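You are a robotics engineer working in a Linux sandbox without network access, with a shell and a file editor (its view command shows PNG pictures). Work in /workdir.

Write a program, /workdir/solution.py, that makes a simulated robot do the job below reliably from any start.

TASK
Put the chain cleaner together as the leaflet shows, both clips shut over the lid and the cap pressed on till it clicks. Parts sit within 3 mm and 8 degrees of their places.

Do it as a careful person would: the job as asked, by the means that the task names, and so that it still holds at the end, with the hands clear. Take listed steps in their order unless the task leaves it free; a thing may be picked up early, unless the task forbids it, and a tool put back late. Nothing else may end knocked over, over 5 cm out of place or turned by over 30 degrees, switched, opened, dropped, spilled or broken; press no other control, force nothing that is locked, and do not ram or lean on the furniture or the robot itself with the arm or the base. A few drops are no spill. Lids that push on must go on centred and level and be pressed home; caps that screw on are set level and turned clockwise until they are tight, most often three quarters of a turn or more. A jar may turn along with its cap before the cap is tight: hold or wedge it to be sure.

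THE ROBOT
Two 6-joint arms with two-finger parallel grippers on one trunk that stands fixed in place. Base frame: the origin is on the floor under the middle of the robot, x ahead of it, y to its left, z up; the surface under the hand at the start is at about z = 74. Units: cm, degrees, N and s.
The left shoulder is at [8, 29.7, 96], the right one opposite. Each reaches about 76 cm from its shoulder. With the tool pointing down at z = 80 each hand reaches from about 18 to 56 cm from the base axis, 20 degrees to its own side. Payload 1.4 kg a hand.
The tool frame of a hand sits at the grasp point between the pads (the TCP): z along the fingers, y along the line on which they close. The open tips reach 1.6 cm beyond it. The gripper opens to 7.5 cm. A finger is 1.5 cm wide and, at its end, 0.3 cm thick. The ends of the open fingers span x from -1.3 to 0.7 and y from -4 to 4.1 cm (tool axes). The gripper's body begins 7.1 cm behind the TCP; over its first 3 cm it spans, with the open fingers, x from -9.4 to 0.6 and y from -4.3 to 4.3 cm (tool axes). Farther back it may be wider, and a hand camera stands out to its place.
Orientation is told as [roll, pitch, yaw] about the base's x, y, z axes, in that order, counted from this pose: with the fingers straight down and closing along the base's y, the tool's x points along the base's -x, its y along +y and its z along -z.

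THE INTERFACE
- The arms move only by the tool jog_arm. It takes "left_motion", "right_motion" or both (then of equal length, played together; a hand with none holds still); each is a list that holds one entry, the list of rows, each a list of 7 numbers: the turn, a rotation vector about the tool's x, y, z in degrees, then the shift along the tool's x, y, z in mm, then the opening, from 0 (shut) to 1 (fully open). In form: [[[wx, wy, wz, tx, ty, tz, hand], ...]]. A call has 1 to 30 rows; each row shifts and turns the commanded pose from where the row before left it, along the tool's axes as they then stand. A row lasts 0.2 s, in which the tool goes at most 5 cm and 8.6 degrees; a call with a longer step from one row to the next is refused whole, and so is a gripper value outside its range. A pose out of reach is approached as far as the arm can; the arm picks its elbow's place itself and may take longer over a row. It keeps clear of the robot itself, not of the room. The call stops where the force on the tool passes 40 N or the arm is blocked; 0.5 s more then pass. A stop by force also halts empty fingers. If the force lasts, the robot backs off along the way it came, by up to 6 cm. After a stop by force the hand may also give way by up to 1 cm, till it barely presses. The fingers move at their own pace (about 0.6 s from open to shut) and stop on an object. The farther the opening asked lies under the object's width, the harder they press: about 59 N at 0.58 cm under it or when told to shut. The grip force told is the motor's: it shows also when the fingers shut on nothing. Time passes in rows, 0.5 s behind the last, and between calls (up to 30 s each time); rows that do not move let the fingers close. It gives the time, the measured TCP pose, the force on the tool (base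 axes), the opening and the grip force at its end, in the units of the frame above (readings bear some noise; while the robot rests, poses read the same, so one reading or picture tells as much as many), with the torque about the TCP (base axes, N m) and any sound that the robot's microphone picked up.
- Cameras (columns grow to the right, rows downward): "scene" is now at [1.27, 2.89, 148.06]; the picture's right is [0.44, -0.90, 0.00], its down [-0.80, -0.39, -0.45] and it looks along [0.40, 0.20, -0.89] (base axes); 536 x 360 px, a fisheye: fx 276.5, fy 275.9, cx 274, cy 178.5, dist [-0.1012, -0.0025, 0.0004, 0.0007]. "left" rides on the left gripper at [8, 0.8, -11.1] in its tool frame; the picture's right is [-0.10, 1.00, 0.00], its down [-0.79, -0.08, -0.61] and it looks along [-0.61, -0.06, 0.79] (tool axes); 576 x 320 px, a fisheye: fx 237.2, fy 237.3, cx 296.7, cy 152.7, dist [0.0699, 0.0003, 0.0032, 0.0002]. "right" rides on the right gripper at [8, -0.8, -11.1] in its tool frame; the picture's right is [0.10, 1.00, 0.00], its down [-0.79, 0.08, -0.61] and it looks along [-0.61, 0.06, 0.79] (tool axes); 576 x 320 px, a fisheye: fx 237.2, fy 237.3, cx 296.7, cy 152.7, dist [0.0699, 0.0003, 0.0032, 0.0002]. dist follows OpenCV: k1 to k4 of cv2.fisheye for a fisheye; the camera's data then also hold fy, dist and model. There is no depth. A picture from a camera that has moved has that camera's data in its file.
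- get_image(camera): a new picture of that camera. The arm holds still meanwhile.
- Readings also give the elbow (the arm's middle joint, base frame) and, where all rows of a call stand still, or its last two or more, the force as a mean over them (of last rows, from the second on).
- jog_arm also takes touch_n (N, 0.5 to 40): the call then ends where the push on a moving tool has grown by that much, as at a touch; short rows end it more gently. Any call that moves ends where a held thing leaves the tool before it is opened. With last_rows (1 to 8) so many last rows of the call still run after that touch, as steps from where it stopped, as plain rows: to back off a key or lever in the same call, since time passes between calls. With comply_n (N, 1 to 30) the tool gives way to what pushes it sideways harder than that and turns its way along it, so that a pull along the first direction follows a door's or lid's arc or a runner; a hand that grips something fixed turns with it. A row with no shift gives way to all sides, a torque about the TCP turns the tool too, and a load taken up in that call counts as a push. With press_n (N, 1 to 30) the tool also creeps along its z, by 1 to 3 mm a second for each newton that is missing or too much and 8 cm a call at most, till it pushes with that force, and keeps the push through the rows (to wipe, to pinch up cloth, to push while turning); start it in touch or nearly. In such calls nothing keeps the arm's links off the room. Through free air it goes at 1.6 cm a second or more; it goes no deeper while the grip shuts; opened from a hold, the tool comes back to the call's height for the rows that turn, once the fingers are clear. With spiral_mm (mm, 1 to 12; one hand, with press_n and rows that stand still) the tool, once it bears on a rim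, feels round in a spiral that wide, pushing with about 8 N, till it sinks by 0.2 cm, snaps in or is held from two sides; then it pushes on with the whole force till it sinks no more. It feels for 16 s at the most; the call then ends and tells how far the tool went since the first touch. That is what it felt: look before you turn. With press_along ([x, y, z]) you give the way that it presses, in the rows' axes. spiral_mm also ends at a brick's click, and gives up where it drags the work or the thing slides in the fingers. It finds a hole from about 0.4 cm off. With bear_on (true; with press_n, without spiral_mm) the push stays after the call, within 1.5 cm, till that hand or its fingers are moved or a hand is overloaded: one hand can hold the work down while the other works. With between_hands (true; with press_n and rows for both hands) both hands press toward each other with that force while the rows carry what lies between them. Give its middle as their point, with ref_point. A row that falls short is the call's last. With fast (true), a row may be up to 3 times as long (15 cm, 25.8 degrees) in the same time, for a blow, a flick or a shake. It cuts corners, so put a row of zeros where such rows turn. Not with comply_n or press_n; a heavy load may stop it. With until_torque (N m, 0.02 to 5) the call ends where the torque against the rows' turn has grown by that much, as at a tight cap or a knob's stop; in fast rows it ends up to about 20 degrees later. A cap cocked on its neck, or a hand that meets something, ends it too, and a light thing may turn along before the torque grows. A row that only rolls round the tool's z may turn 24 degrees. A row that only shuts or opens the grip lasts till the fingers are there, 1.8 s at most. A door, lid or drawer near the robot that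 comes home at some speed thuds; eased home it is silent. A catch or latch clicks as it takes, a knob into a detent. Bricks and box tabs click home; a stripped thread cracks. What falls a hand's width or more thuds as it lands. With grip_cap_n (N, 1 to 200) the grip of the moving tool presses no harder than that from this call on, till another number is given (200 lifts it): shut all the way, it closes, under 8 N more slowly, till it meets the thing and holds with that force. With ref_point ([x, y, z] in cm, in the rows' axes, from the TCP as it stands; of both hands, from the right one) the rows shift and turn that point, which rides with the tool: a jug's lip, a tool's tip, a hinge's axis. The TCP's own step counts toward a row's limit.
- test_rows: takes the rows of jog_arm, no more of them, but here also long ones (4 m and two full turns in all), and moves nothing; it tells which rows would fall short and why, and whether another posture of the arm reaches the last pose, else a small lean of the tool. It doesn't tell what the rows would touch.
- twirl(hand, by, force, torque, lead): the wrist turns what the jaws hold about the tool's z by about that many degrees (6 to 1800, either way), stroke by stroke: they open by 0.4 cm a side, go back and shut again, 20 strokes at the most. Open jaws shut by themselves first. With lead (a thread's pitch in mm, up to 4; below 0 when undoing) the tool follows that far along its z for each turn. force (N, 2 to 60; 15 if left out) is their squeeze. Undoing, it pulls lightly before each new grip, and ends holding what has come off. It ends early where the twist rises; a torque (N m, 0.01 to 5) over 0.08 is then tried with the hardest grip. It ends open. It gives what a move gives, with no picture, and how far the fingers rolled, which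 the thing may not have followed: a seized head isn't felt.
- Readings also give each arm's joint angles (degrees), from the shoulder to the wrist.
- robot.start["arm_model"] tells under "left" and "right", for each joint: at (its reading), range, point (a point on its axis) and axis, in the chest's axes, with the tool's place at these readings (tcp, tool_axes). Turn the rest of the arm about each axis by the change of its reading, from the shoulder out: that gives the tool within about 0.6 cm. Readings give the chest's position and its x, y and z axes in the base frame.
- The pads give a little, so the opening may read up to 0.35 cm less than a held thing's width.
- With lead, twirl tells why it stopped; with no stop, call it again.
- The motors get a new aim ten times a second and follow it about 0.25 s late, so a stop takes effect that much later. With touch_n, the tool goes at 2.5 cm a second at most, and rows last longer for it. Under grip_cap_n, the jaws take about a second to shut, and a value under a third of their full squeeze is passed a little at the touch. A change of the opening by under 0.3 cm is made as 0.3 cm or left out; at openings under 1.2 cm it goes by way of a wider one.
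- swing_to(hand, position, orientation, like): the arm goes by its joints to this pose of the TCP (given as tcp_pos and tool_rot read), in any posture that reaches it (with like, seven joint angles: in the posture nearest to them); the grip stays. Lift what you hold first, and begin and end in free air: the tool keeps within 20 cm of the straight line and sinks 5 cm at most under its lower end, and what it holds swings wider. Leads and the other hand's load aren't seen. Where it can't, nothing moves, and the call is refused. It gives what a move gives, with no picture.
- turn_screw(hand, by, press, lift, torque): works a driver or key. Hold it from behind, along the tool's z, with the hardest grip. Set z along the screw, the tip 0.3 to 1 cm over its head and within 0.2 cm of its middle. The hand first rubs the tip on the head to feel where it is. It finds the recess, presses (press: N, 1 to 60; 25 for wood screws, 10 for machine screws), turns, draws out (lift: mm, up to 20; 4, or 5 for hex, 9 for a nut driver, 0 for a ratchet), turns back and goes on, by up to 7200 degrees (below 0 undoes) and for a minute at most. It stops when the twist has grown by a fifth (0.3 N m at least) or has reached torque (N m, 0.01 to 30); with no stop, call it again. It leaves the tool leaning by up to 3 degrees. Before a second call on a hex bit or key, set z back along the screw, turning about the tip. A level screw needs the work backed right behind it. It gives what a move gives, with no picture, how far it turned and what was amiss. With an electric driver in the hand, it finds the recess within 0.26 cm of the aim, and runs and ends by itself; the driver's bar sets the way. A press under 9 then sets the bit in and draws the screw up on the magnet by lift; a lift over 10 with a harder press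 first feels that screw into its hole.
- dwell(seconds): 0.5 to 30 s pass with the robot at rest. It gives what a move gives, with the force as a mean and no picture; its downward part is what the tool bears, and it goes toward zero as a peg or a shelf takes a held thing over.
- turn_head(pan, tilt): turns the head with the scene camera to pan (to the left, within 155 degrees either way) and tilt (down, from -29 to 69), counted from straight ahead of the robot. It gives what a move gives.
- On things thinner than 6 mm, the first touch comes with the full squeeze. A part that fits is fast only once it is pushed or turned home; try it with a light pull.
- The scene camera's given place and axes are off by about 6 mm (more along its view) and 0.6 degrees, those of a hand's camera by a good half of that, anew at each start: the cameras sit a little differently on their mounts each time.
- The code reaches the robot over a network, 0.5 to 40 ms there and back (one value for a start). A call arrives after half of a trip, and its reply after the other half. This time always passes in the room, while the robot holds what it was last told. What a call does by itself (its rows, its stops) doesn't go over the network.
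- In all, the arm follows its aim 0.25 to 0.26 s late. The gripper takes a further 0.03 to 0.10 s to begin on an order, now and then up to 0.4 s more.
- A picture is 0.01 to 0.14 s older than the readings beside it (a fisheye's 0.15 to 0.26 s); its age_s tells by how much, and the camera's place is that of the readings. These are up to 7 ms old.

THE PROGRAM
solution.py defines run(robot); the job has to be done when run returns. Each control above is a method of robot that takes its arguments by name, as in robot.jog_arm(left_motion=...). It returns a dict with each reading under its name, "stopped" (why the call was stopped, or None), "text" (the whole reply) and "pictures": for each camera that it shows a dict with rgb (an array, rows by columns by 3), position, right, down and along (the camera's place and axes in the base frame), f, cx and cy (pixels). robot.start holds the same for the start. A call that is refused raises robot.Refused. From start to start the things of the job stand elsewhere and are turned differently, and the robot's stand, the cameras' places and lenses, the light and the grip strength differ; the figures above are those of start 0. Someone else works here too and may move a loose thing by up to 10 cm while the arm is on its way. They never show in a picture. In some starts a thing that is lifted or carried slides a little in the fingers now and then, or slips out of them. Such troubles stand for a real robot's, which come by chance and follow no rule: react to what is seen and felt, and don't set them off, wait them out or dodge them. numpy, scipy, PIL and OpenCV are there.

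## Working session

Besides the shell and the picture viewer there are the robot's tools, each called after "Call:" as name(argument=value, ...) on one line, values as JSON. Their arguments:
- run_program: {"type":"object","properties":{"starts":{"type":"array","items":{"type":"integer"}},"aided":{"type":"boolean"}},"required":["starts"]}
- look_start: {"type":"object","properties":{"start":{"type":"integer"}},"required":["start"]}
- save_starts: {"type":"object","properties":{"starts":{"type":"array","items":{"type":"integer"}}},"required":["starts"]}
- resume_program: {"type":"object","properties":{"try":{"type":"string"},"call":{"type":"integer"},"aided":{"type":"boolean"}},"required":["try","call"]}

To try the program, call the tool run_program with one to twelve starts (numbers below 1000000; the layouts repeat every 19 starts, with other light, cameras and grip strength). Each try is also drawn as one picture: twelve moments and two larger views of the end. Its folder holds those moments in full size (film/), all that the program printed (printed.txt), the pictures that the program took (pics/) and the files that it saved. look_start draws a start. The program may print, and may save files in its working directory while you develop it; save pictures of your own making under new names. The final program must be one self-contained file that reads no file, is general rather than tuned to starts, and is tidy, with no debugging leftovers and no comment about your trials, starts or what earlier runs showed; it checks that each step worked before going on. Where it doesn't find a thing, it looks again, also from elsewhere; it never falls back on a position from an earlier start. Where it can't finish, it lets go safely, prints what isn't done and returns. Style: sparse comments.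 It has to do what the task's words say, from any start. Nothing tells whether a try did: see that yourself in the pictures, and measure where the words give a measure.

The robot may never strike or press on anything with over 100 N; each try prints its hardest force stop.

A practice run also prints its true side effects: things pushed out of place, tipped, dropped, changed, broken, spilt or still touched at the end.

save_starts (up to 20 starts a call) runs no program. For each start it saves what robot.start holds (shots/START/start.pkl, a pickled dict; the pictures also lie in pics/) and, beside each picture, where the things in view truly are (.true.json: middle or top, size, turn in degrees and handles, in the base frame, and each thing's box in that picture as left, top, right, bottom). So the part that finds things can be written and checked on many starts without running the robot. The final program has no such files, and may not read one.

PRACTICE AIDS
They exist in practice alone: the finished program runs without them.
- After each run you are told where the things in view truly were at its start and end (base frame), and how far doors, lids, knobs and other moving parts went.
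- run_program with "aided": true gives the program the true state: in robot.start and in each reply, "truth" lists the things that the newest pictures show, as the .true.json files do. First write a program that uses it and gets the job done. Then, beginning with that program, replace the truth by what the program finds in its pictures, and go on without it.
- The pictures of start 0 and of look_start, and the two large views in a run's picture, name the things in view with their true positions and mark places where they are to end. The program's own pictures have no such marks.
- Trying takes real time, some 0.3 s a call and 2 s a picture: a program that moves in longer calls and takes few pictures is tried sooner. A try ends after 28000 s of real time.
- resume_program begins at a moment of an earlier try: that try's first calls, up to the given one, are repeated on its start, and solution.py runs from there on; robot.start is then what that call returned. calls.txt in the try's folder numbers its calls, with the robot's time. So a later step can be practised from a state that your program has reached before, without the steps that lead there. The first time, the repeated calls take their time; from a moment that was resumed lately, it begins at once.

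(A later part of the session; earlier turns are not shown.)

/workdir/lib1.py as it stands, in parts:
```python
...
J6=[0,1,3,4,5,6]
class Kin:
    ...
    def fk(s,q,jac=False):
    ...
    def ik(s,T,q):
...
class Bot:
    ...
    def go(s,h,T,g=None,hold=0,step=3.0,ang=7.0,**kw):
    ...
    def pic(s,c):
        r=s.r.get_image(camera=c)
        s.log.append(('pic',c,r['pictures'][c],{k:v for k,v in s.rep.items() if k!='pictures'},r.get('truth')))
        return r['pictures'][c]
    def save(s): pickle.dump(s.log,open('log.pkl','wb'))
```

View /workdir/tmp/a.png

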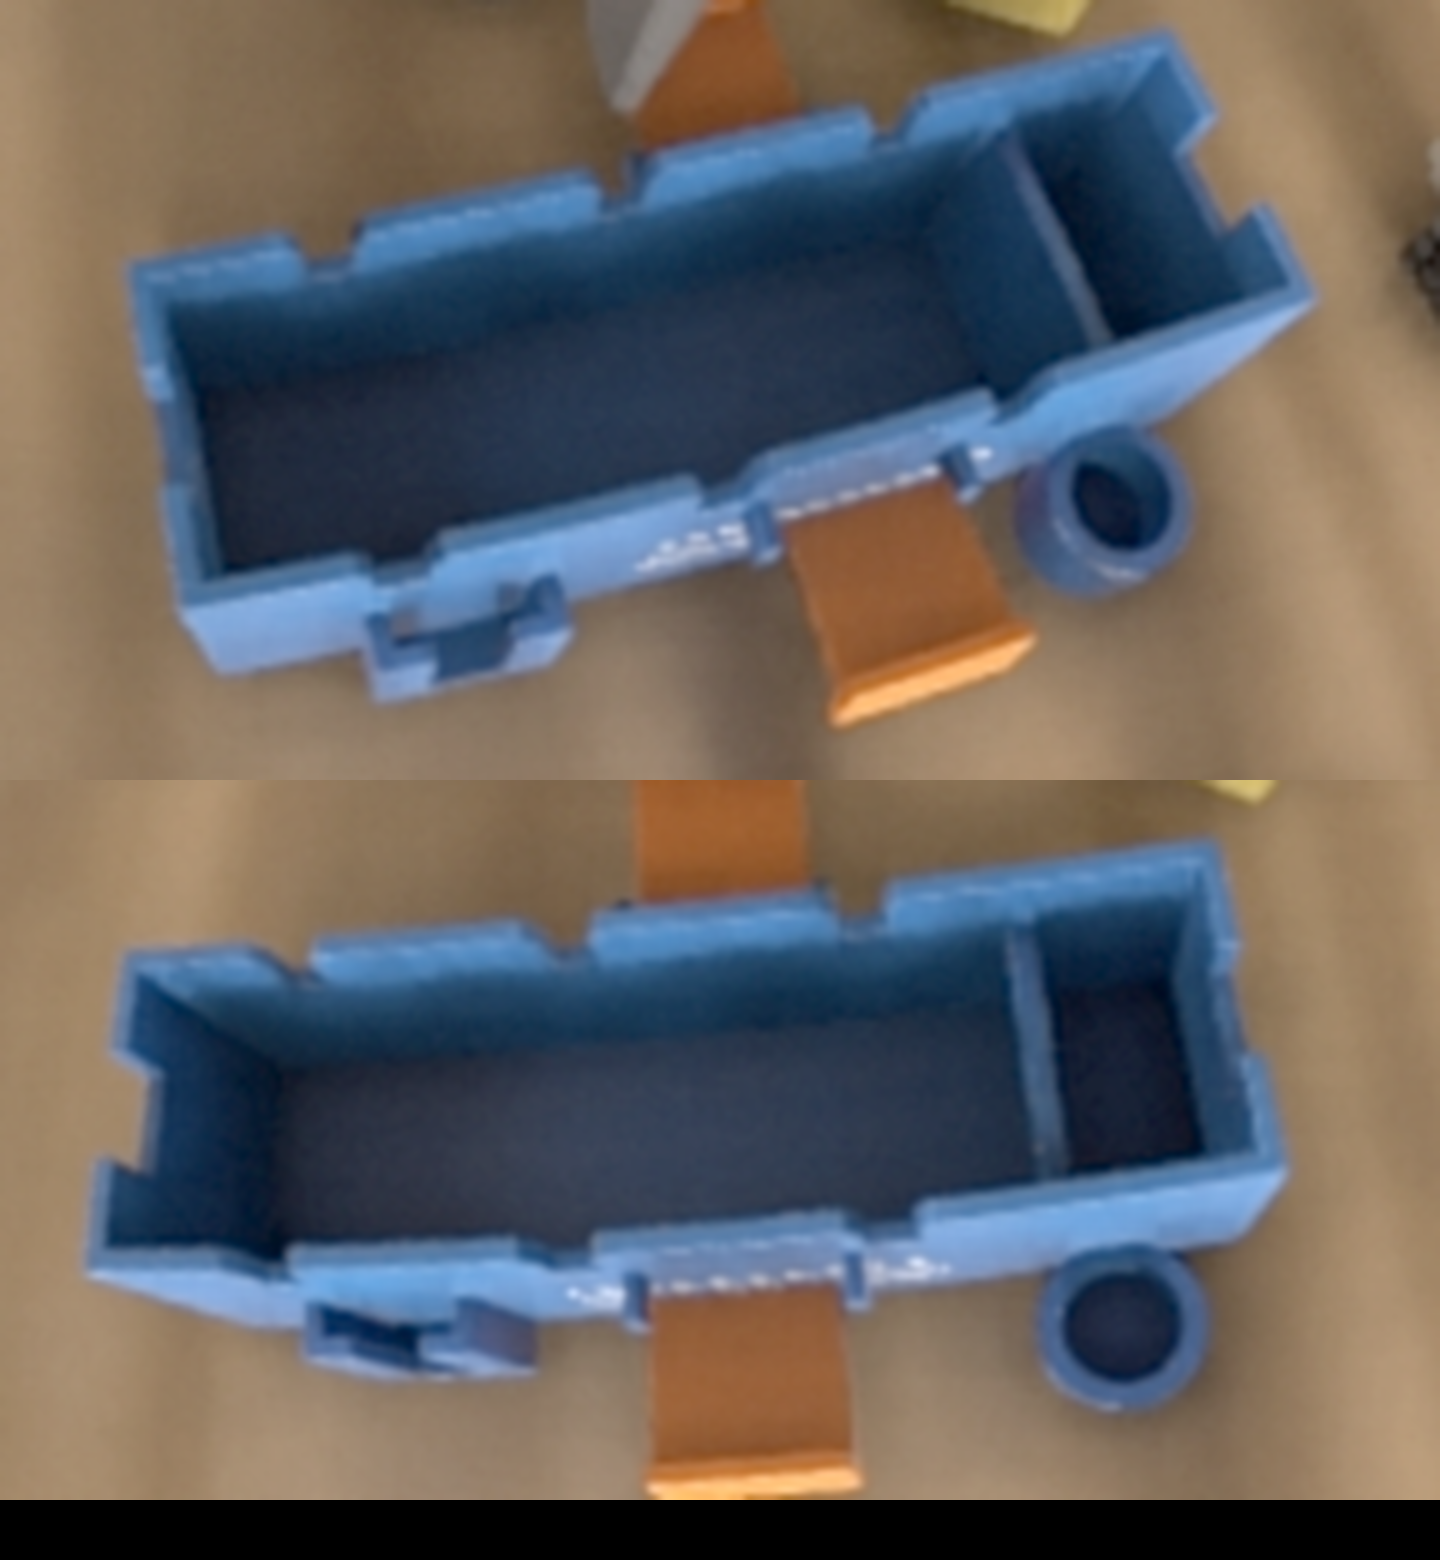

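View /workdir/tmp/b.png

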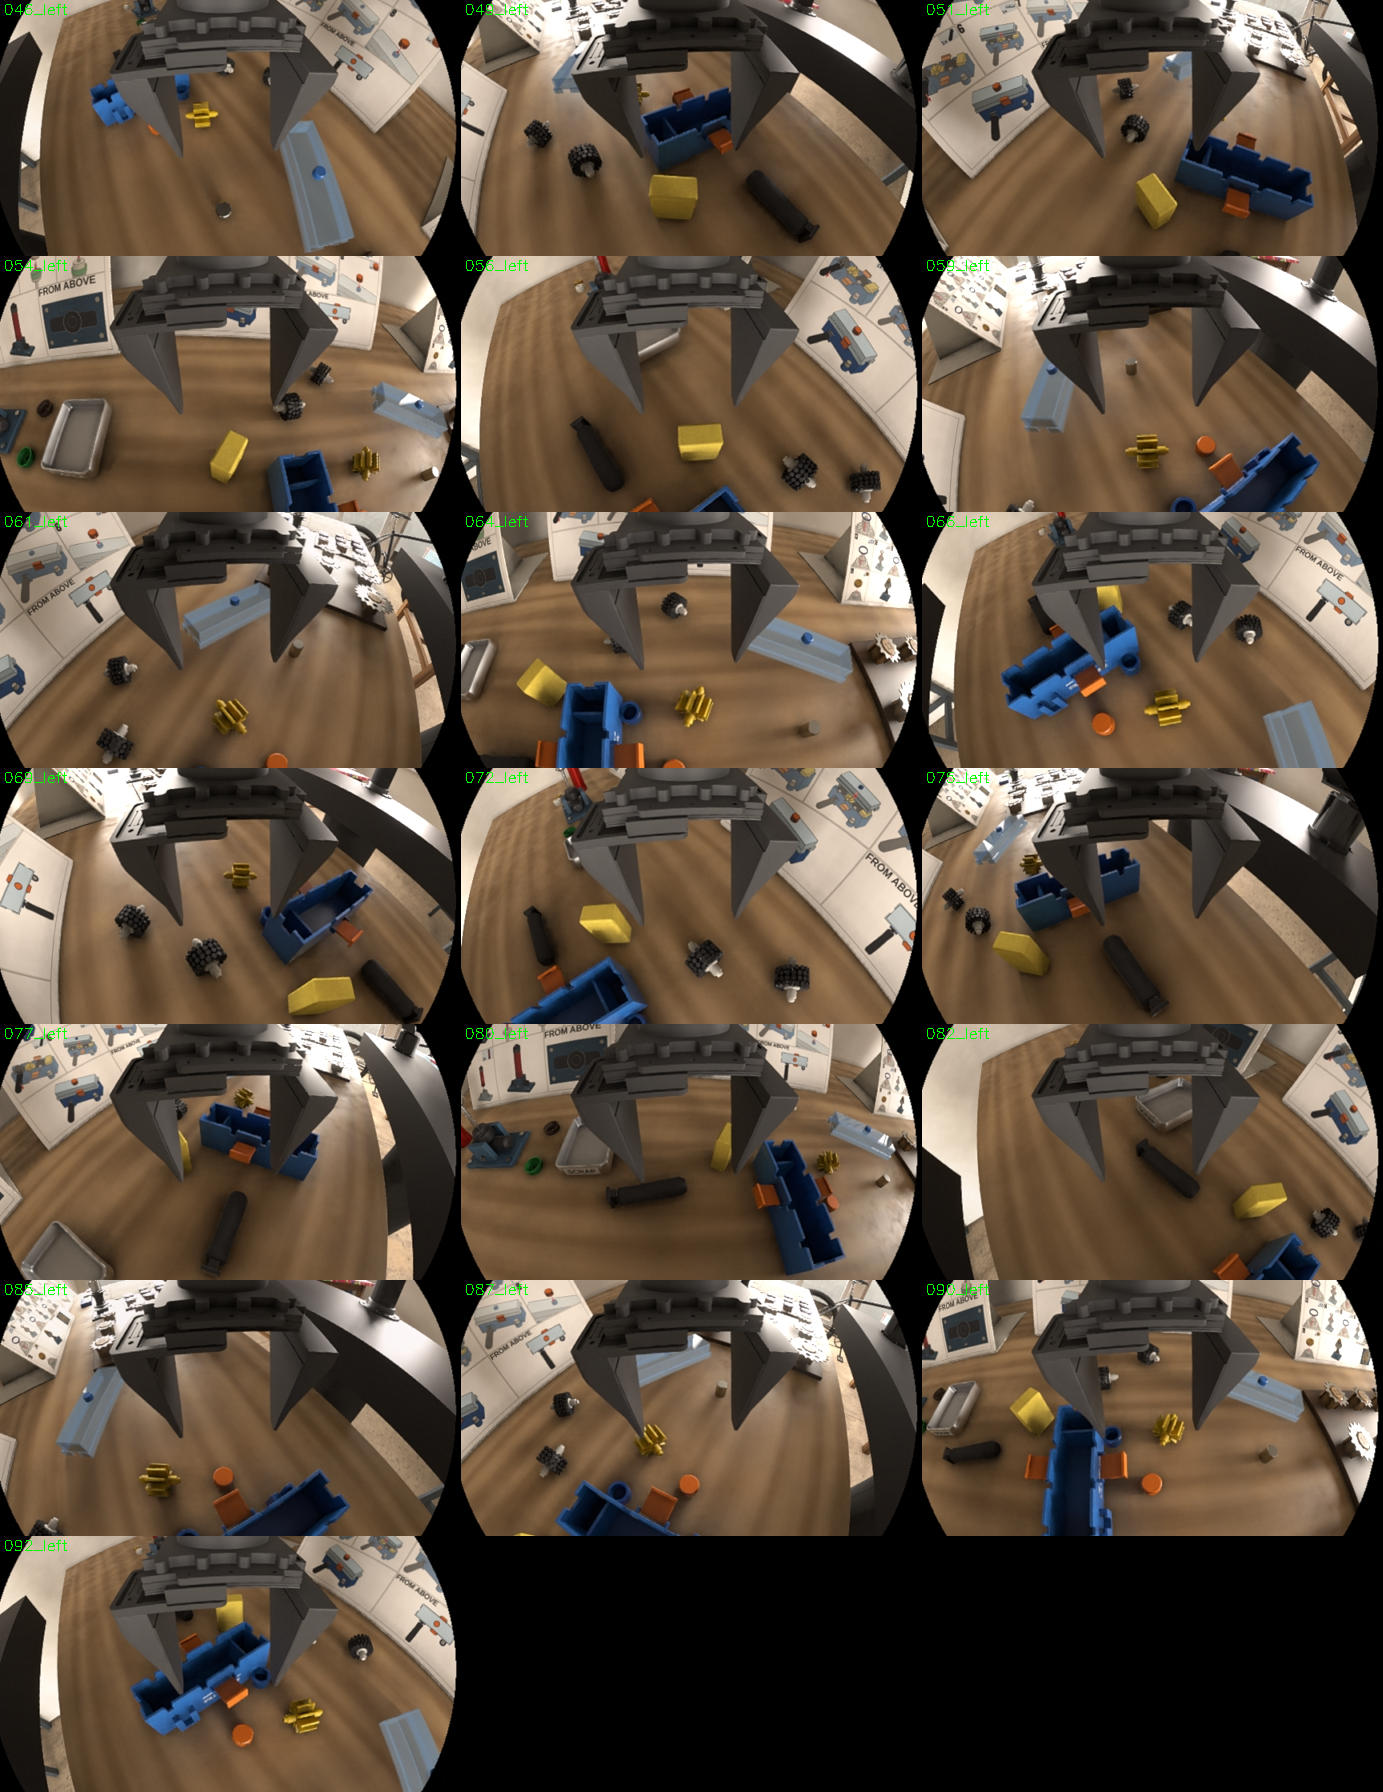

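```bash
cd /workdir; python3 - <<'E'
from lib1 import *
np.set_printoptions(precision=2,suppress=True,linewidth=170)
for n in (0,16):
  S=pickle.load(open(f'shots/{n}/start.pkl','rb'))
  L=pickle.load(open(f'runs/005_start{n}/log.pkl','rb'))
  k=Kin(S,'left');qp=None
  for e in L[:56]:
    if e[0]=='go' and e[1]=='left':
        rep=e[3];q=np.array(rep['left_joint angles'])[J6]
        qc,_=k.ik(e[2],q)
        if qp is not None: print(np.sign(qc-qp).astype(int),qc-q,np.round(qc),np.array(rep['left_ft_force']))
        qp=qc
  print()
E
```

```text
[ 1 -1  1 -1 -1 -1] [ 0.68 -1.46  1.07 -1.52  0.3  -1.33] [ 43.  13. 127.  40.  90. -87.] [ 7.  -4.1 -1.7]
[-1  1 -1  1  1 -1] [-0.04  1.22 -1.    0.87  0.3  -1.14] [ 43.  20. 117.  43.  90. -87.] [-6.3  4.4 -0.9]
[-1  1 -1  1  1 -1] [-0.24  1.34 -1.12  1.18  0.2  -1.14] [ 32.  27. 106.  47.  90. -98.] [-7.8  3.6  0.5]
[ 1 -1  1 -1 -1  1] [ 0.48 -1.9   1.38 -1.68  0.3   1.38] [ 40.  20. 117.  43.  90. -50.] [ 7.6 -3.9 -1.2]
[-1  1 -1  1  1 -1] [-0.46  1.46 -0.7   1.04  0.3  -0.26] [ 39.  31. 100.  49.  90. -51.] [-6.7  4.4  1. ]
[-1  1 -1  1  1 -1] [-0.26  1.36 -0.74  1.08  0.2  -0.96] [ 31.  36.  93.  52.  90. -59.] [-7.8  4.1  0.1]
[ 1 -1  1 -1  1  1] [ 0.58 -1.61  0.97 -1.37  0.3   1.28] [ 33.  25. 110.  45.  90. -12.] [ 7.9 -3.2 -1.4]
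[-1  1 -1  1 -1 -1] [-0.22  1.53 -1.16  1.43  0.3  -0.52] [ 30.  39.  87.  54.  90. -15.] [-9.5  4.5 -0.3]
[-1  1 -1  1 -1 -1] [-0.15  1.37 -1.05  1.28  0.2  -0.75] [ 26.  42.  82.  56.  90. -19.] [-10.    4.5   0. ]
[-1 -1  1 -1  1  1] [-0.61 -1.46  0.96 -1.6   0.2   1.19] [ 25.  24. 111.  45.  90.  25.] [ 6.2 -5.7 -0.9]
[-1  1 -1  1 -1 -1] [-0.7   1.62 -1.25  1.43  0.2  -1.2 ] [20. 38. 88. 54. 90. 20.] [-10.3   2.2  -0.2]
[-1  1 -1  1 -1 -1] [-0.72  1.87 -1.76  1.69  0.2  -1.12] [19. 42. 82. 56. 90. 19.] [-10.6   1.6  -1.1]
[-1 -1  1 -1  1  1] [-0.57 -1.48  1.09 -1.71  0.2   0.72] [ 19.  17. 120.  42.  90.  64.] [ 6.9 -2.9 -1.8]
[-1  1 -1  1 -1 -1] [-0.69  1.7  -1.09  1.09  0.1  -1.39] [ 12.  29. 103.  48.  90.  57.] [-8.4  0.7  0.1]
[ 1  1 -1  1  1  1] [ 0.38  1.68 -1.07  1.29  0.1   0.48] [14. 36. 93. 52. 90. 59.] [-8.8  3.3 -0.6]
[ 1 -1  1 -1  1  1] [ 0.31 -1.3   0.95 -1.76  0.2   1.01] [ 18.   9. 131.  40.  90. 103.] [ 6.9  0.4 -1.2]
[-1  1 -1  1 -1 -1] [-0.37  1.11 -0.93  0.92  0.1  -0.87] [  9.  18. 120.  42.  90.  94.] [-6.8 -0.2 -0.4]
[ 1  1 -1  1  1  1] [ 0.55  1.35 -1.05  1.49  0.1   0.95] [ 13.  27. 106.  47.  90.  98.] [-7.1  2.6 -0.2]
[ 1  1 -1  1  1  1] [ 0.12  1.51 -0.87  1.16  0.4   0.52] [ 41.  48.  72.  60.  90. 101.] [-8.9  8.   0.5]
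[-1 -1  1 -1 -1 -1] [-0.7  -2.26  1.53 -1.67  0.1  -1.8 ] [ 22.  29. 104.  47.  90. -98.] [ 8.1 -5.4 -2.6]
[-1  1 -1  1 -1  1] [-0.4   1.   -0.39  0.68  0.1   1.  ] [ 19.  43.  80.  56.  90. -41.] [-11.1   3.3   0. ]
[-1  1 -1  1  1  1] [-0.31  1.5  -0.89  0.79  0.    0.89] [10. 48. 72. 60. 90. 10.] [-7.7  0.2 -0.5]
[-1 -1  1 -1  1  1] [-0.49 -2.02  1.07 -1.55 -0.1   1.01] [ 2. 38. 89. 53. 90. 62.] [10.5 -1.4 -0.6]
[ 1  1 -1  1 -1 -1] [ 0.3   0.37  0.96  0.17  0.3  -1.5 ] [ 44.  44.  80.  56.  90. -76.] [ 2.8 -0.7  1. ]
[-1  1 -1  1 -1  1] [-0.35  1.52 -0.92  1.2   0.3   1.04] [ 38.  59.  52.  69.  90. -22.] [-12.9   9.9  -1.9]
[-1 -1  1 -1  1  1] [-0.44 -1.23  1.5  -1.27  0.2   0.96] [30. 57. 55. 68. 90. 30.] [ 6.8 -5.1 -0.1]
[-1 -1  1 -1  1  1] [-0.56 -2.08  0.96 -1.39  0.3   1.04] [25. 41. 84. 55. 90. 85.] [10.1 -4.8 -2. ]

[ 1 -1  1 -1  1 -1] [ 0.09 -1.84  0.36 -0.81 -0.8  -1.12] [ 35.  38.  88.  54.  90. -95.] [ 8.7 -5.9 -1.5]
[ 1  1 -1  1 -1  1] [ 0.09  1.71 -1.17  0.97 -0.8   0.69] [ 45.  44.  79.  58.  90. -85.] [-7.6  6.9  0.8]
[ 1  1 -1  1 -1  1] [ 0.27  1.69 -1.49  1.51 -0.7   0.56] [ 47.  50.  68.  62.  90. -83.] [-8.  10.2  0.2]
[-1 -1  1 -1 -1  1] [-0.05  0.43  0.45  0.13 -0.8   0.95] [ 34.  48.  71.  61.  90. -56.] [ 0.2 -0.6  0.8]
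[ 1  1 -1  1 -1  1] [ 0.46  1.32 -0.06  0.45 -0.6   1.26] [ 42.  60.  49.  71.  90. -48.] [-11.5  11.   -1.1]
[ 1  1 -1  1 -1  1] [ 0.34  1.46 -0.46  0.61 -0.6   1.04] [ 44.  62.  45.  73.  90. -46.] [-12.1  11.   -0.1]
[-1 -1  1 -1 -1  1] [-0.13 -2.14  0.84 -0.99 -0.7   0.96] [ 29.  56.  56.  68.  90. -16.] [10.8 -7.1 -1. ]
[-1 -1  1 -1 -1  1] [-0.28 -2.12  0.57 -1.05 -0.8   0.91] [23. 55. 58. 67. 90. 23.] [11.8 -6.4 -0.6]
[ 1  1 -1  1 -1  1] [ 0.19  1.3  -2.07  2.47 -0.8   0.89] [27. 76. 17. 87. 90. 27.] [-6.   3.1  1.7]
[ 1 -1  1 -1 -1  1] [ 0.11 -1.09  0.09 -0.99 -0.6   0.81] [34. 67. 36. 77. 90. 34.] [10.6 -6.5 -0.5]
[-1 -1  1 -1 -1  1] [-0.12 -1.94  0.78 -1.43 -0.7   0.88] [19. 46. 74. 59. 90. 64.] [10.9 -3.9 -1.5]
[ 1  1 -1  1  1  1] [ 0.24  1.55 -0.36  0.71 -0.7   0.84] [22. 51. 65. 64. 90. 67.] [-8.2  3.9  0.1]
[ 1  1 -1  1 -1  1] [ 0.07  1.9  -1.23  0.74 -0.6   0.86] [31. 52. 64. 64. 90. 76.] [-8.9  6.1 -0.4]
[-1 -1  1 -1  1  1] [-0.37 -1.84  0.67 -1.13 -0.7   0.83] [ 18.  37.  91.  52.  90. 103.] [ 9.1 -3.4 -1.5]
[ 1 -1  1 -1  1  1] [ 0.42 -2.03  0.89 -1.05 -0.7   1.02] [ 21.  36.  91.  52.  90. 106.] [ 8.6 -2.4 -1.6]
[ 1 -1  1 -1  1 -1] [ 0.62 -1.2   0.71 -1.5  -0.7  -1.28] [ 23.  22. 115.  43.  90. -37.] [ 7.8 -1.3 -1.2]
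[-1  1 -1  1 -1  1] [-0.3   1.42 -1.01  0.2  -0.9   1.1 ] [ 10.  25. 110.  44.  90.  10.] [-7.7 -0.4  0.1]
[-1 -1  1 -1 -1  1] [-0.59 -1.17  0.67 -1.4  -1.    0.81] [ -0.  17. 122.  41.  90.  60.] [ 6.6 -0.9 -2.4]
[ 1  1 -1  1  1 -1] [ 0.58  0.49  0.82  0.   -0.7  -1.43] [  19.   31.  101.   48.   90. -101.] [3.  0.1 0.9]
[-1  1 -1  1 -1  1] [-0.31  1.76 -1.51  1.16 -0.8   0.79] [ 16.  46.  75.  58.  90. -44.] [-12.3   2.1  -0.5]
[-1  1 -1  1 -1  1] [-0.13  1.92 -1.57  1.26 -0.8   0.97] [ 7. 52. 65. 63. 90.  7.] [-9.   1.3 -0.1]
[-1 -1  1 -1 -1  1] [-0.13 -1.69  0.5  -1.1  -0.9   0.96] [-1. 42. 83. 55. 90. 59.] [10.7 -0.4  0.2]
[ 1  1 -1  1  1 -1] [ 0.6  -2.08  0.18 -1.19 -0.8  -1.51] [  13.   58.   54.   68.   90. -107.] [ 9.  -1.3 -2.4]
[-1 -1  1 -1 -1  1] [-0.52 -1.59  1.04 -1.74 -0.9   0.48] [  6.  26. 110.  44.  90. -54.] [ 7.8 -1.9 -2.1]
[-1  1 -1  1 -1  1] [-0.09  1.74 -1.51  1.08 -1.    1.01] [-4. 32. 99. 48. 90. -4.] [-8.1 -1.5 -0.2]
[-1 -1  1 -1 -1  1] [-0.09 -1.35  0.56 -1.2  -1.    0.81] [-15.  27. 107.  45.  90.  45.] [ 8.1  1.2 -1.4]
[ 1  1 -1  1  1 -1] [ 0.49  1.48 -0.54  0.27 -0.5  -1.62] [ 25.  46.  75.  58.  90. -95.] [-11.3   4.6  -0.2]
```

```bash
cd /workdir; cat lib1.py > solution.py; cat >> solution.py <<'E'
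def run(robot):
    b=Bot(robot)
    for h in ('left','right'):
        k=b.kin[h]
        b.go(h,k.fk(np.array([-45,-5,100,85,90,0.])),hold=1)
    for pan,tilt in ((10,58),(35,55),(-15,55),(10,40)):
        b.rep=robot.turn_head(pan=pan,tilt=tilt)
        robot.dwell(seconds=0.5)
        b.pic('scene')
    b.save()
E
```

```text
(no output)
```

Call:
run_program(starts=[0,1,2,3,4,5,6,7,8,9], aided=true)

```text
start 0: the program ran to its end; ended at 16 s after 14 calls; force stops 0; side effects: none; picture: runs/006_start0/film.png
truly, at the start (base frame, cm): blue cleaner tub middle [35.6, 14.5, 76.4], turned 1.0 degrees; round magnet middle [36.9, -6.6, 75.1], turned 162.0 degrees; yellow sponge middle [43.8, 22.3, 76.7], turned 58.0 degrees; brush wheel middle [55.5, 6.9, 75.6], turned 132.0 degrees; paddle wheel middle [41.3, 5.8, 75.6], turned -117.0 degrees; brush wheel middle [50.1, 13.8, 75.6], turned -174.0 degrees; clear cleaner lid middle [47.4, -9.5, 75.8], turned -118.0 degrees; black handle middle [34.4, 28.0, 75.1], turned 6.0 degrees; orange filler cap middle [35.3, 8.2, 74.6], turned -102.0 degrees; back orange clip middle [36.4, 19.6, 77.6], turned to 80.0 degrees (shut 0.0, open 80.0); front orange clip middle [36.5, 11.6, 77.6], turned to 80.0 degrees (shut 0.0, open 80.0); twenty-one tooth sprocket middle [23.9, -24.6, 77.7], turned -107.0 degrees; sixteen tooth sprocket middle [35.1, -24.4, 77.7], turned -119.0 degrees; thirteen tooth sprocket middle [44.5, -25.2, 77.7], turned -112.0 degrees; scrap tray middle [47.2, 40.8, 75.1], turned -90.0 degrees; fifteen tooth sprocket middle [34.1, -34.4, 77.7], turned -83.0 degrees
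truly, at the end (base frame, cm): blue cleaner tub middle [35.6, 14.5, 76.4], turned 1.0 degrees; round magnet middle [36.9, -6.6, 75.1], turned 162.0 degrees; yellow sponge middle [43.8, 22.3, 76.7], turned 58.0 degrees; brush wheel middle [55.5, 6.9, 75.6], turned 132.0 degrees; paddle wheel middle [41.3, 5.8, 75.6], turned -117.0 degrees; brush wheel middle [50.1, 13.8, 75.6], turned -174.0 degrees; clear cleaner lid middle [47.4, -9.5, 75.8], turned -118.0 degrees; black handle middle [34.4, 28.0, 75.1], turned 6.0 degrees; orange filler cap middle [35.3, 8.2, 74.6], turned -102.0 degrees; seventeen tooth sprocket middle [23.3, -46.2, 77.7], turned -68.0 degrees; nineteen tooth sprocket middle [23.5, -36.0, 77.7], turned -104.0 degrees; blue spacer middle [22.3, -55.7, 77.1], turned -90.0 degrees; fourteen tooth sprocket middle [33.5, -44.6, 77.7], turned -74.0 degrees; blue spacer middle [28.7, -55.7, 77.1], turned -90.0 degrees; fifteen tooth sprocket middle [34.1, -34.4, 77.7], turned -83.0 degrees; blue spacer middle [35.1, -55.7, 77.1], turned -90.0 degrees
truly, parts that move: back orange clip turns from 0 (shut) to 80 (open) degrees: 80 at the start, 80 to 80 on the way, 80 at the end; front orange clip turns from 0 (shut) to 80 (open) degrees: 80 at the start, 80 to 80 on the way, 80 at the end

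start 1: the program ran to its end; ended at 16 s after 14 calls; force stops 0; side effects: none; picture: runs/006_start1/film.png
truly, at the start (base frame, cm): blue cleaner tub middle [41.3, 4.5, 76.4], turned -72.0 degrees; round magnet middle [47.4, 11.3, 75.1], turned -45.0 degrees; yellow sponge middle [76.6, 20.2, 76.7], turned 49.0 degrees; brush wheel middle [38.8, 41.4, 75.6], turned 32.0 degrees; paddle wheel middle [47.9, 18.5, 75.6], turned 114.0 degrees; brush wheel middle [40.5, 27.7, 75.6], turned -17.0 degrees; clear cleaner lid middle [60.0, 9.4, 75.8], turned -47.0 degrees; black handle middle [22.6, 27.0, 75.1], turned 180.0 degrees; orange filler cap middle [46.8, -8.4, 74.6], turned -160.0 degrees; front orange clip middle [38.8, 2.8, 77.6], turned to 80.0 degrees (shut 0.0, open 80.0); back orange clip middle [46.4, 5.3, 77.6], turned to 80.0 degrees (shut 0.0, open 80.0); scrap tray middle [25.7, 41.0, 75.1], turned -45.0 degrees; new seal middle [17.1, 44.7, 74.5], turned -45.0 degrees; leaflet middle [61.1, 41.4, 87.3], turned -42.0 degrees; worn seal middle [22.8, 50.4, 74.5], turned -45.0 degrees; twenty-one tooth sprocket middle [55.5, -21.7, 77.7], turned -62.0 degrees
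truly, at the end (base frame, cm): blue cleaner tub middle [41.3, 4.5, 76.4], turned -72.0 degrees; round magnet middle [47.4, 11.3, 75.1], turned -45.0 degrees; yellow sponge middle [76.6, 20.2, 76.7], turned 49.0 degrees; brush wheel middle [38.8, 41.4, 75.6], turned 32.0 degrees; paddle wheel middle [47.9, 18.5, 75.6], turned 114.0 degrees; brush wheel middle [40.5, 27.7, 75.6], turned -17.0 degrees; clear cleaner lid middle [60.0, 9.4, 75.8], turned -47.0 degrees; black handle middle [22.6, 27.0, 75.1], turned 180.0 degrees; orange filler cap middle [46.8, -8.4, 74.6], turned -160.0 degrees; new seal middle [17.1, 44.7, 74.5], turned -45.0 degrees; scrap tray middle [25.7, 41.0, 75.1], turned -45.0 degrees; worn seal middle [22.8, 50.4, 74.5], turned -45.0 degrees; leaflet middle [29.7, 72.9, 87.3], turned -45.0 degrees; leaflet middle [61.1, 41.4, 87.3], turned -42.0 degrees
truly, parts that move: front orange clip turns from 0 (shut) to 80 (open) degrees: 80 at the start, 80 to 80 on the way, 80 at the end; back orange clip turns from 0 (shut) to 80 (open) degrees: 80 at the start, 80 to 80 on the way, 80 at the end

start 2: the program ran to its end; ended at 14 s after 14 calls; force stops 0; side effects: none; picture: runs/006_start2/film.png
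truly, at the start (base frame, cm): blue cleaner tub middle [47.9, 12.6, 76.4], turned -102.0 degrees; round magnet middle [46.9, -7.2, 75.1], turned -11.0 degrees; yellow sponge middle [51.0, -11.8, 76.7], turned 169.0 degrees; brush wheel middle [46.9, 25.2, 75.6], turned -42.0 degrees; paddle wheel middle [64.4, 31.5, 75.6], turned 179.0 degrees; brush wheel middle [58.2, 14.2, 75.6], turned 90.0 degrees; clear cleaner lid middle [57.3, -7.0, 75.8], turned -89.0 degrees; black handle middle [60.3, 5.4, 75.1], turned 98.0 degrees; seventeen tooth sprocket middle [28.3, -41.2, 77.7], turned -68.0 degrees; blue spacer middle [27.3, -50.7, 77.1], turned -90.0 degrees; fourteen tooth sprocket middle [38.5, -39.6, 77.7], turned -74.0 degrees; blue spacer middle [33.7, -50.7, 77.1], turned -90.0 degrees; nineteen tooth sprocket middle [28.5, -31.0, 77.7], turned -104.0 degrees; blue spacer middle [40.1, -50.7, 77.1], turned -90.0 degrees; front orange clip middle [44.9, 12.4, 77.6], turned to 80.0 degrees (shut 0.0, open 80.0); fifteen tooth sprocket middle [39.1, -29.4, 77.7], turned -83.0 degrees
truly, at the end (base frame, cm): blue cleaner tub middle [47.9, 12.6, 76.4], turned -102.0 degrees; round magnet middle [46.9, -7.2, 75.1], turned -11.0 degrees; yellow sponge middle [51.0, -11.8, 76.7], turned 169.0 degrees; brush wheel middle [46.9, 25.2, 75.6], turned -42.0 degrees; paddle wheel middle [64.4, 31.5, 75.6], turned 179.0 degrees; brush wheel middle [58.2, 14.2, 75.6], turned 90.0 degrees; clear cleaner lid middle [57.3, -7.0, 75.8], turned -89.0 degrees; black handle middle [60.3, 5.4, 75.1], turned 98.0 degrees; orange filler cap middle [63.6, 0.5, 74.6], turned -71.0 degrees; seventeen tooth sprocket middle [28.3, -41.2, 77.7], turned -68.0 degrees; blue spacer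 middle [27.3, -50.7, 77.1], turned -90.0 degrees; nineteen tooth sprocket middle [28.5, -31.0, 77.7], turned -104.0 degrees; blue spacer middle [33.7, -50.7, 77.1], turned -90.0 degrees; fourteen tooth sprocket middle [38.5, -39.6, 77.7], turned -74.0 degrees; blue spacer middle [40.1, -50.7, 77.1], turned -90.0 degrees; spacer board middle [33.7, -57.0, 75.7], turned -90.0 degrees
truly, parts that move: front orange clip turns from 0 (shut) to 80 (open) degrees: 80 at the start, 80 to 80 on the way, 80 at the end

start 3: the program ran to its end; ended at 16 s after 14 calls; force stops 0; side effects: none; picture: runs/006_start3/film.png
truly, at the start (base frame, cm): blue cleaner tub middle [37.5, 17.3, 76.4], turned -92.0 degrees; round magnet middle [65.5, -9.4, 75.1], turned 43.0 degrees; yellow sponge middle [56.6, 7.1, 76.7], turned -147.0 degrees; brush wheel middle [53.7, 14.4, 75.6], turned -8.0 degrees; paddle wheel middle [63.5, 23.5, 75.6], turned -155.0 degrees; brush wheel middle [45.9, 9.5, 75.6], turned 25.0 degrees; clear cleaner lid middle [57.0, -5.8, 75.8], turned -109.0 degrees; black handle middle [54.7, 27.0, 75.1], turned -160.0 degrees; orange filler cap middle [28.0, 2.1, 74.6], turned -135.0 degrees; front orange clip middle [34.6, 16.5, 77.6], turned to 80.0 degrees (shut 0.0, open 80.0); twenty-one tooth sprocket middle [28.9, -19.6, 77.7], turned -107.0 degrees; back orange clip middle [42.6, 16.2, 77.6], turned to 80.0 degrees (shut 0.0, open 80.0); sixteen tooth sprocket middle [40.1, -19.4, 77.7], turned -119.0 degrees; nineteen tooth sprocket middle [28.5, -31.0, 77.7], turned -104.0 degrees; fifteen tooth sprocket middle [39.1, -29.4, 77.7], turned -83.0 degrees; thirteen tooth sprocket middle [49.5, -20.2, 77.7], turned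 -112.0 degrees
truly, at the end (base frame, cm): blue cleaner tub middle [37.5, 17.3, 76.4], turned -92.0 degrees; round magnet middle [65.5, -9.4, 75.1], turned 43.0 degrees; yellow sponge middle [56.6, 7.1, 76.7], turned -147.0 degrees; brush wheel middle [53.7, 14.4, 75.6], turned -8.0 degrees; paddle wheel middle [63.5, 23.5, 75.6], turned -155.0 degrees; brush wheel middle [45.9, 9.5, 75.6], turned 25.0 degrees; clear cleaner lid middle [57.0, -5.8, 75.8], turned -109.0 degrees; black handle middle [54.7, 27.0, 75.1], turned -160.0 degrees; orange filler cap middle [28.0, 2.1, 74.6], turned -135.0 degrees; seventeen tooth sprocket middle [28.3, -41.2, 77.7], turned -68.0 degrees; blue spacer middle [27.3, -50.7, 77.1], turned -90.0 degrees; nineteen tooth sprocket middle [28.5, -31.0, 77.7], turned -104.0 degrees; blue spacer middle [33.7, -50.7, 77.1], turned -90.0 degrees; fourteen tooth sprocket middle [38.5, -39.6, 77.7], turned -74.0 degrees; spacer board middle [33.7, -57.0, 75.7], turned -90.0 degrees; blue spacer middle [40.1, -50.7, 77.1], turned -90.0 degrees
truly, parts that move: front orange clip turns from 0 (shut) to 80 (open) degrees: 80 at the start, 80 to 80 on the way, 80 at the end; back orange clip turns from 0 (shut) to 80 (open) degrees: 80 at the start, 80 to 80 on the way, 80 at the end

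start 4: the program ran to its end; ended at 16 s after 14 calls; force stops 0; side effects: none; picture: runs/006_start4/film.png
truly, at the start (base frame, cm): blue cleaner tub middle [55.2, 32.0, 76.4], turned -112.0 degrees; round magnet middle [43.4, 17.2, 75.1], turned -96.0 degrees; yellow sponge middle [38.6, 14.2, 76.7], turned 91.0 degrees; paddle wheel middle [51.4, 11.8, 75.6], turned -33.0 degrees; brush wheel middle [37.2, 39.5, 75.6], turned 131.0 degrees; clear cleaner lid middle [60.8, 10.0, 75.8], turned 80.0 degrees; black handle middle [41.0, 32.0, 75.1], turned 94.0 degrees; orange filler cap middle [62.7, -5.1, 74.6], turned 130.0 degrees; twenty-one tooth sprocket middle [28.9, -9.6, 77.7], turned -107.0 degrees; sixteen tooth sprocket middle [40.1, -9.4, 77.7], turned -119.0 degrees; nineteen tooth sprocket middle [28.5, -21.0, 77.7], turned -104.0 degrees; fifteen tooth sprocket middle [39.1, -19.4, 77.7], turned -83.0 degrees; sprocket board middle [38.7, -20.0, 76.0], turned -90.0 degrees; thirteen tooth sprocket middle [49.5, -10.2, 77.7], turned -112.0 degrees; front orange clip middle [52.2, 32.2, 77.6], turned to 80.0 degrees (shut 0.0, open 80.0); twelve tooth sprocket middle [48.7, -19.8, 77.7], turned -121.0 degrees
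truly, at the end (base frame, cm): blue cleaner tub middle [55.2, 32.0, 76.4], turned -112.0 degrees; round magnet middle [43.4, 17.2, 75.1], turned -96.0 degrees; yellow sponge middle [38.6, 14.2, 76.7], turned 91.0 degrees; brush wheel middle [71.9, 46.9, 75.6], turned 99.0 degrees; paddle wheel middle [51.4, 11.8, 75.6], turned -33.0 degrees; brush wheel middle [37.2, 39.5, 75.6], turned 131.0 degrees; clear cleaner lid middle [60.8, 10.0, 75.8], turned 80.0 degrees; black handle middle [41.0, 32.0, 75.1], turned 94.0 degrees; orange filler cap middle [62.7, -5.1, 74.6], turned 130.0 degrees; blue spacer middle [27.3, -40.7, 77.1], turned -90.0 degrees; blue spacer middle [33.7, -40.7, 77.1], turned -90.0 degrees; seventeen tooth sprocket middle [28.3, -31.2, 77.7], turned -68.0 degrees; spacer board middle [33.7, -47.0, 75.7], turned -90.0 degrees; blue spacer middle [40.1, -40.7, 77.1], turned -90.0 degrees; fourteen tooth sprocket middle [38.5, -29.6, 77.7], turned -74.0 degrees; nineteen tooth sprocket middle [28.5, -21.0, 77.7], turned -104.0 degrees
truly, parts that move: front orange clip turns from 0 (shut) to 80 (open) degrees: 80 at the start, 80 to 80 on the way, 80 at the end

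start 5: the program ran to its end; ended at 14 s after 14 calls; force stops 0; side effects: none; picture: runs/006_start5/film.png
truly, at the start (base frame, cm): blue cleaner tub middle [53.1, 7.5, 76.4], turned 166.0 degrees; round magnet middle [58.9, -11.3, 75.1], turned -148.0 degrees; yellow sponge middle [55.9, -2.5, 76.7], turned 148.0 degrees; brush wheel middle [45.5, -2.9, 75.6], turned -119.0 degrees; paddle wheel middle [39.8, 3.9, 75.6], turned -178.0 degrees; brush wheel middle [39.0, 20.8, 75.6], turned 177.0 degrees; clear cleaner lid middle [31.1, -9.4, 75.8], turned 53.0 degrees; black handle middle [48.8, 22.4, 75.1], turned -30.0 degrees; orange filler cap middle [40.9, 12.6, 74.6], turned -45.0 degrees; seventeen tooth sprocket middle [23.3, -46.2, 77.7], turned -68.0 degrees; fourteen tooth sprocket middle [33.5, -44.6, 77.7], turned -74.0 degrees; nineteen tooth sprocket middle [23.5, -36.0, 77.7], turned -104.0 degrees; blue spacer middle [28.7, -55.7, 77.1], turned -90.0 degrees; blue spacer middle [22.3, -55.7, 77.1], turned -90.0 degrees; fifteen tooth sprocket middle [34.1, -34.4, 77.7], turned -83.0 degrees; blue spacer middle [35.1, -55.7, 77.1], turned -90.0 degrees
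truly, at the end (base frame, cm): blue cleaner tub middle [53.1, 7.5, 76.4], turned 166.0 degrees; round magnet middle [58.9, -11.3, 75.1], turned -148.0 degrees; yellow sponge middle [55.9, -2.5, 76.7], turned 148.0 degrees; brush wheel middle [45.5, -2.9, 75.6], turned -119.0 degrees; paddle wheel middle [39.8, 3.9, 75.6], turned -178.0 degrees; brush wheel middle [39.0, 20.8, 75.6], turned 177.0 degrees; clear cleaner lid middle [31.1, -9.4, 75.8], turned 53.0 degrees; black handle middle [48.8, 22.4, 75.1], turned -30.0 degrees; orange filler cap middle [40.9, 12.6, 74.6], turned -45.0 degrees; seventeen tooth sprocket middle [23.3, -46.2, 77.7], turned -68.0 degrees; nineteen tooth sprocket middle [23.5, -36.0, 77.7], turned -104.0 degrees; blue spacer middle [22.3, -55.7, 77.1], turned -90.0 degrees; fourteen tooth sprocket middle [33.5, -44.6, 77.7], turned -74.0 degrees; blue spacer middle [28.7, -55.7, 77.1], turned -90.0 degrees; fifteen tooth sprocket middle [34.1, -34.4, 77.7], turned -83.0 degrees; blue spacer middle [35.1, -55.7, 77.1], turned -90.0 degrees

start 6: the program ran to its end; ended at 14 s after 14 calls; force stops 0; side effects: none; picture: runs/006_start6/film.png
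truly, at the start (base frame, cm): blue cleaner tub middle [34.2, 16.2, 76.4], turned 18.0 degrees; round magnet middle [28.5, 5.0, 75.1], turned 82.0 degrees; yellow sponge middle [55.9, 1.6, 76.7], turned 162.0 degrees; brush wheel middle [58.7, 18.0, 75.6], turned -52.0 degrees; paddle wheel middle [45.2, 2.3, 75.6], turned -16.0 degrees; brush wheel middle [36.4, 30.8, 75.6], turned -4.0 degrees; clear cleaner lid middle [53.8, -7.3, 75.8], turned 0.0 degrees; black handle middle [45.6, 23.3, 75.1], turned -3.0 degrees; orange filler cap middle [36.4, 7.6, 74.6], turned -137.0 degrees; fourteen tooth sprocket middle [33.5, -44.6, 77.7], turned -74.0 degrees; seventeen tooth sprocket middle [23.3, -46.2, 77.7], turned -68.0 degrees; nineteen tooth sprocket middle [23.5, -36.0, 77.7], turned -104.0 degrees; back orange clip middle [33.5, 21.3, 77.6], turned to 80.0 degrees (shut 0.0, open 80.0); fifteen tooth sprocket middle [34.1, -34.4, 77.7], turned -83.0 degrees; blue spacer middle [28.7, -55.7, 77.1], turned -90.0 degrees; front orange clip middle [35.9, 13.7, 77.6], turned to 80.0 degrees (shut 0.0, open 80.0)
truly, at the end (base frame, cm): blue cleaner tub middle [34.2, 16.2, 76.4], turned 18.0 degrees; round magnet middle [28.5, 5.0, 75.1], turned 82.0 degrees; yellow sponge middle [55.9, 1.6, 76.7], turned 162.0 degrees; brush wheel middle [58.7, 18.0, 75.6], turned -52.0 degrees; paddle wheel middle [45.2, 2.3, 75.6], turned -16.0 degrees; brush wheel middle [36.4, 30.8, 75.6], turned -4.0 degrees; clear cleaner lid middle [53.8, -7.3, 75.8], turned 0.0 degrees; black handle middle [45.6, 23.3, 75.1], turned -3.0 degrees; orange filler cap middle [36.4, 7.6, 74.6], turned -137.0 degrees; seventeen tooth sprocket middle [23.3, -46.2, 77.7], turned -68.0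 degrees; nineteen tooth sprocket middle [23.5, -36.0, 77.7], turned -104.0 degrees; blue spacer middle [22.3, -55.7, 77.1], turned -90.0 degrees; fourteen tooth sprocket middle [33.5, -44.6, 77.7], turned -74.0 degrees; blue spacer middle [28.7, -55.7, 77.1], turned -90.0 degrees; fifteen tooth sprocket middle [34.1, -34.4, 77.7], turned -83.0 degrees; blue spacer middle [35.1, -55.7, 77.1], turned -90.0 degrees
truly, parts that move: back orange clip turns from 0 (shut) to 80 (open) degrees: 80 at the start, 80 to 80 on the way, 80 at the end; front orange clip turns from 0 (shut) to 80 (open) degrees: 80 at the start, 80 to 80 on the way, 80 at the end

start 7: the program ran to its end; ended at 14 s after 14 calls; force stops 0; side effects: none; picture: runs/006_start7/film.png
truly, at the start (base frame, cm): blue cleaner tub middle [45.2, 4.7, 76.4], turned 102.0 degrees; round magnet middle [39.9, 15.4, 75.1], turned -165.0 degrees; yellow sponge middle [41.0, -8.0, 76.7], turned 75.0 degrees; brush wheel middle [26.4, 12.1, 75.6], turned -150.0 degrees; paddle wheel middle [37.5, 42.9, 75.6], turned 81.0 degrees; brush wheel middle [34.9, 20.1, 75.6], turned -96.0 degrees; clear cleaner lid middle [59.2, 10.5, 75.8], turned -21.0 degrees; black handle middle [43.4, 26.1, 75.1], turned 96.0 degrees; scrap tray middle [25.7, 41.0, 75.1], turned -45.0 degrees; back orange clip middle [40.0, 4.5, 77.6], turned to 80.0 degrees (shut 0.0, open 80.0); front orange clip middle [47.8, 6.1, 77.6], turned to 80.0 degrees (shut 0.0, open 80.0); new seal middle [17.1, 44.7, 74.5], turned -45.0 degrees; worn seal middle [22.8, 50.4, 74.5], turned -45.0 degrees; twenty-one tooth sprocket middle [55.5, -21.7, 77.7], turned -62.0 degrees; nineteen tooth sprocket middle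 [63.3, -30.0, 77.7], turned -59.0 degrees; leaflet middle [68.3, 32.2, 87.3], turned -37.0 degrees
truly, at the end (base frame, cm): blue cleaner tub middle [45.2, 4.7, 76.4], turned 102.0 degrees; round magnet middle [39.9, 15.4, 75.1], turned -165.0 degrees; yellow sponge middle [41.0, -8.0, 76.7], turned 75.0 degrees; brush wheel middle [26.4, 12.1, 75.6], turned -150.0 degrees; paddle wheel middle [37.5, 42.9, 75.6], turned 81.0 degrees; brush wheel middle [34.9, 20.1, 75.6], turned -96.0 degrees; clear cleaner lid middle [59.2, 10.5, 75.8], turned -21.0 degrees; black handle middle [43.4, 26.1, 75.1], turned 96.0 degrees; orange filler cap middle [67.7, 3.4, 74.6], turned -136.0 degrees; new seal middle [17.1, 44.7, 74.5], turned -45.0 degrees; scrap tray middle [25.7, 41.0, 75.1], turned -45.0 degrees; worn seal middle [22.8, 50.4, 74.5], turned -45.0 degrees; leaflet middle [29.7, 72.9, 87.3], turned -45.0 degrees
truly, parts that move: back orange clip turns from 0 (shut) to 80 (open) degrees: 80 at the start, 80 to 80 on the way, 80 at the end; front orange clip turns from 0 (shut) to 80 (open) degrees: 80 at the start, 80 to 80 on the way, 80 at the end

start 8: the program ran to its end; ended at 16 s after 14 calls; force stops 0; side effects: none; picture: runs/006_start8/film.png
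truly, at the start (base frame, cm): blue cleaner tub middle [43.7, 22.6, 76.4], turned 37.0 degrees; round magnet middle [48.9, 37.8, 75.1], turned 29.0 degrees; yellow sponge middle [31.4, 20.9, 76.7], turned -167.0 degrees; brush wheel middle [36.6, 42.3, 75.6], turned -109.0 degrees; paddle wheel middle [60.0, 34.0, 75.6], turned 136.0 degrees; brush wheel middle [61.9, 23.0, 75.6], turned 24.0 degrees; clear cleaner lid middle [54.5, 5.5, 75.8], turned 83.0 degrees; black handle middle [58.2, 16.9, 75.1], turned -93.0 degrees; orange filler cap middle [63.6, 8.7, 74.6], turned -144.0 degrees; twenty-one tooth sprocket middle [28.9, -9.6, 77.7], turned -107.0 degrees; back orange clip middle [41.3, 27.2, 77.6], turned to 80.0 degrees (shut 0.0, open 80.0); sixteen tooth sprocket middle [40.1, -9.4, 77.7], turned -119.0 degrees; front orange clip middle [46.1, 20.8, 77.6], turned to 80.0 degrees (shut 0.0, open 80.0); nineteen tooth sprocket middle [28.5, -21.0, 77.7], turned -104.0 degrees; fifteen tooth sprocket middle [39.1, -19.4, 77.7], turned -83.0 degrees; sprocket board middle [38.7, -20.0, 76.0], turned -90.0 degrees
truly, at the end (base frame, cm): blue cleaner tub middle [43.7, 22.6, 76.4], turned 37.0 degrees; yellow sponge middle [31.4, 20.9, 76.7], turned -167.0 degrees; brush wheel middle [36.6, 42.3, 75.6], turned -109.0 degrees; paddle wheel middle [60.0, 34.0, 75.6], turned 136.0 degrees; brush wheel middle [61.9, 23.0, 75.6], turned 24.0 degrees; clear cleaner lid middle [54.5, 5.5, 75.8], turned 83.0 degrees; black handle middle [58.2, 16.9, 75.1], turned -93.0 degrees; orange filler cap middle [63.6, 8.7, 74.6], turned -144.0 degrees; blue spacer middle [27.3, -40.7, 77.1], turned -90.0 degrees; blue spacer middle [33.7, -40.7, 77.1], turned -90.0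 degrees; seventeen tooth sprocket middle [28.3, -31.2, 77.7], turned -68.0 degrees; spacer board middle [33.7, -47.0, 75.7], turned -90.0 degrees; blue spacer middle [40.1, -40.7, 77.1], turned -90.0 degrees; fourteen tooth sprocket middle [38.5, -29.6, 77.7], turned -74.0 degrees; nineteen tooth sprocket middle [28.5, -21.0, 77.7], turned -104.0 degrees; back orange clip middle [41.3, 27.2, 77.6], turned to 80.0 degrees (shut 0.0, open 80.0)
truly, parts that move: back orange clip turns from 0 (shut) to 80 (open) degrees: 80 at the start, 80 to 80 on the way, 80 at the end; front orange clip turns from 0 (shut) to 80 (open) degrees: 80 at the start, 80 to 80 on the way, 80 at the end

start 9: the program ran to its end; ended at 15 s after 14 calls; force stops 0; side effects: none; picture: runs/006_start9/film.png
truly, at the start (base frame, cm): blue cleaner tub middle [49.6, 12.7, 76.4], turned 2.0 degrees; round magnet middle [57.0, -6.3, 75.1], turned -21.0 degrees; yellow sponge middle [39.0, 22.1, 76.7], turned -114.0 degrees; brush wheel middle [69.7, 25.5, 75.6], turned -2.0 degrees; paddle wheel middle [49.0, -9.7, 75.6], turned 146.0 degrees; brush wheel middle [65.7, 12.4, 75.6], turned 68.0 degrees; clear cleaner lid middle [68.9, -2.9, 75.8], turned -94.0 degrees; black handle middle [49.6, 29.9, 75.1], turned -98.0 degrees; orange filler cap middle [60.7, -18.0, 74.6], turned -96.0 degrees; twenty-one tooth sprocket middle [33.9, -24.6, 77.7], turned -107.0 degrees; sixteen tooth sprocket middle [45.1, -24.4, 77.7], turned -119.0 degrees; nineteen tooth sprocket middle [33.5, -36.0, 77.7], turned -104.0 degrees; fifteen tooth sprocket middle [44.1, -34.4, 77.7], turned -83.0 degrees; thirteen tooth sprocket middle [54.5, -25.2, 77.7], turned -112.0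 degrees; front orange clip middle [50.5, 9.8, 77.6], turned to 80.0 degrees (shut 0.0, open 80.0); sprocket board middle [43.7, -35.0, 76.0], turned -90.0 degrees
truly, at the end (base frame, cm): blue cleaner tub middle [49.6, 12.7, 76.4], turned 2.0 degrees; round magnet middle [57.0, -6.3, 75.1], turned -21.0 degrees; yellow sponge middle [39.0, 22.1, 76.7], turned -114.0 degrees; brush wheel middle [69.7, 25.5, 75.6], turned -2.0 degrees; paddle wheel middle [49.0, -9.7, 75.6], turned 146.0 degrees; brush wheel middle [65.7, 12.4, 75.6], turned 68.0 degrees; clear cleaner lid middle [68.9, -2.9, 75.8], turned -94.0 degrees; black handle middle [49.6, 29.9, 75.1], turned -98.0 degrees; orange filler cap middle [60.7, -18.0, 74.6], turned -96.0 degrees; seventeen tooth sprocket middle [33.3, -46.2, 77.7], turned -68.0 degrees; nineteen tooth sprocket middle [33.5, -36.0, 77.7], turned -104.0 degrees; blue spacer middle [32.3, -55.7, 77.1], turned -90.0 degrees; blue spacer middle [38.7, -55.7, 77.1], turned -90.0 degrees; fourteen tooth sprocket middle [43.5, -44.6, 77.7], turned -74.0 degrees; twenty-one tooth sprocket middle [33.9, -24.6, 77.7], turned -107.0 degrees; fifteen tooth sprocket middle [44.1, -34.4, 77.7], turned -83.0 degrees
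truly, parts that move: front orange clip turns from 0 (shut) to 80 (open) degrees: 80 at the start, 80 to 80 on the way, 80 at the end
```

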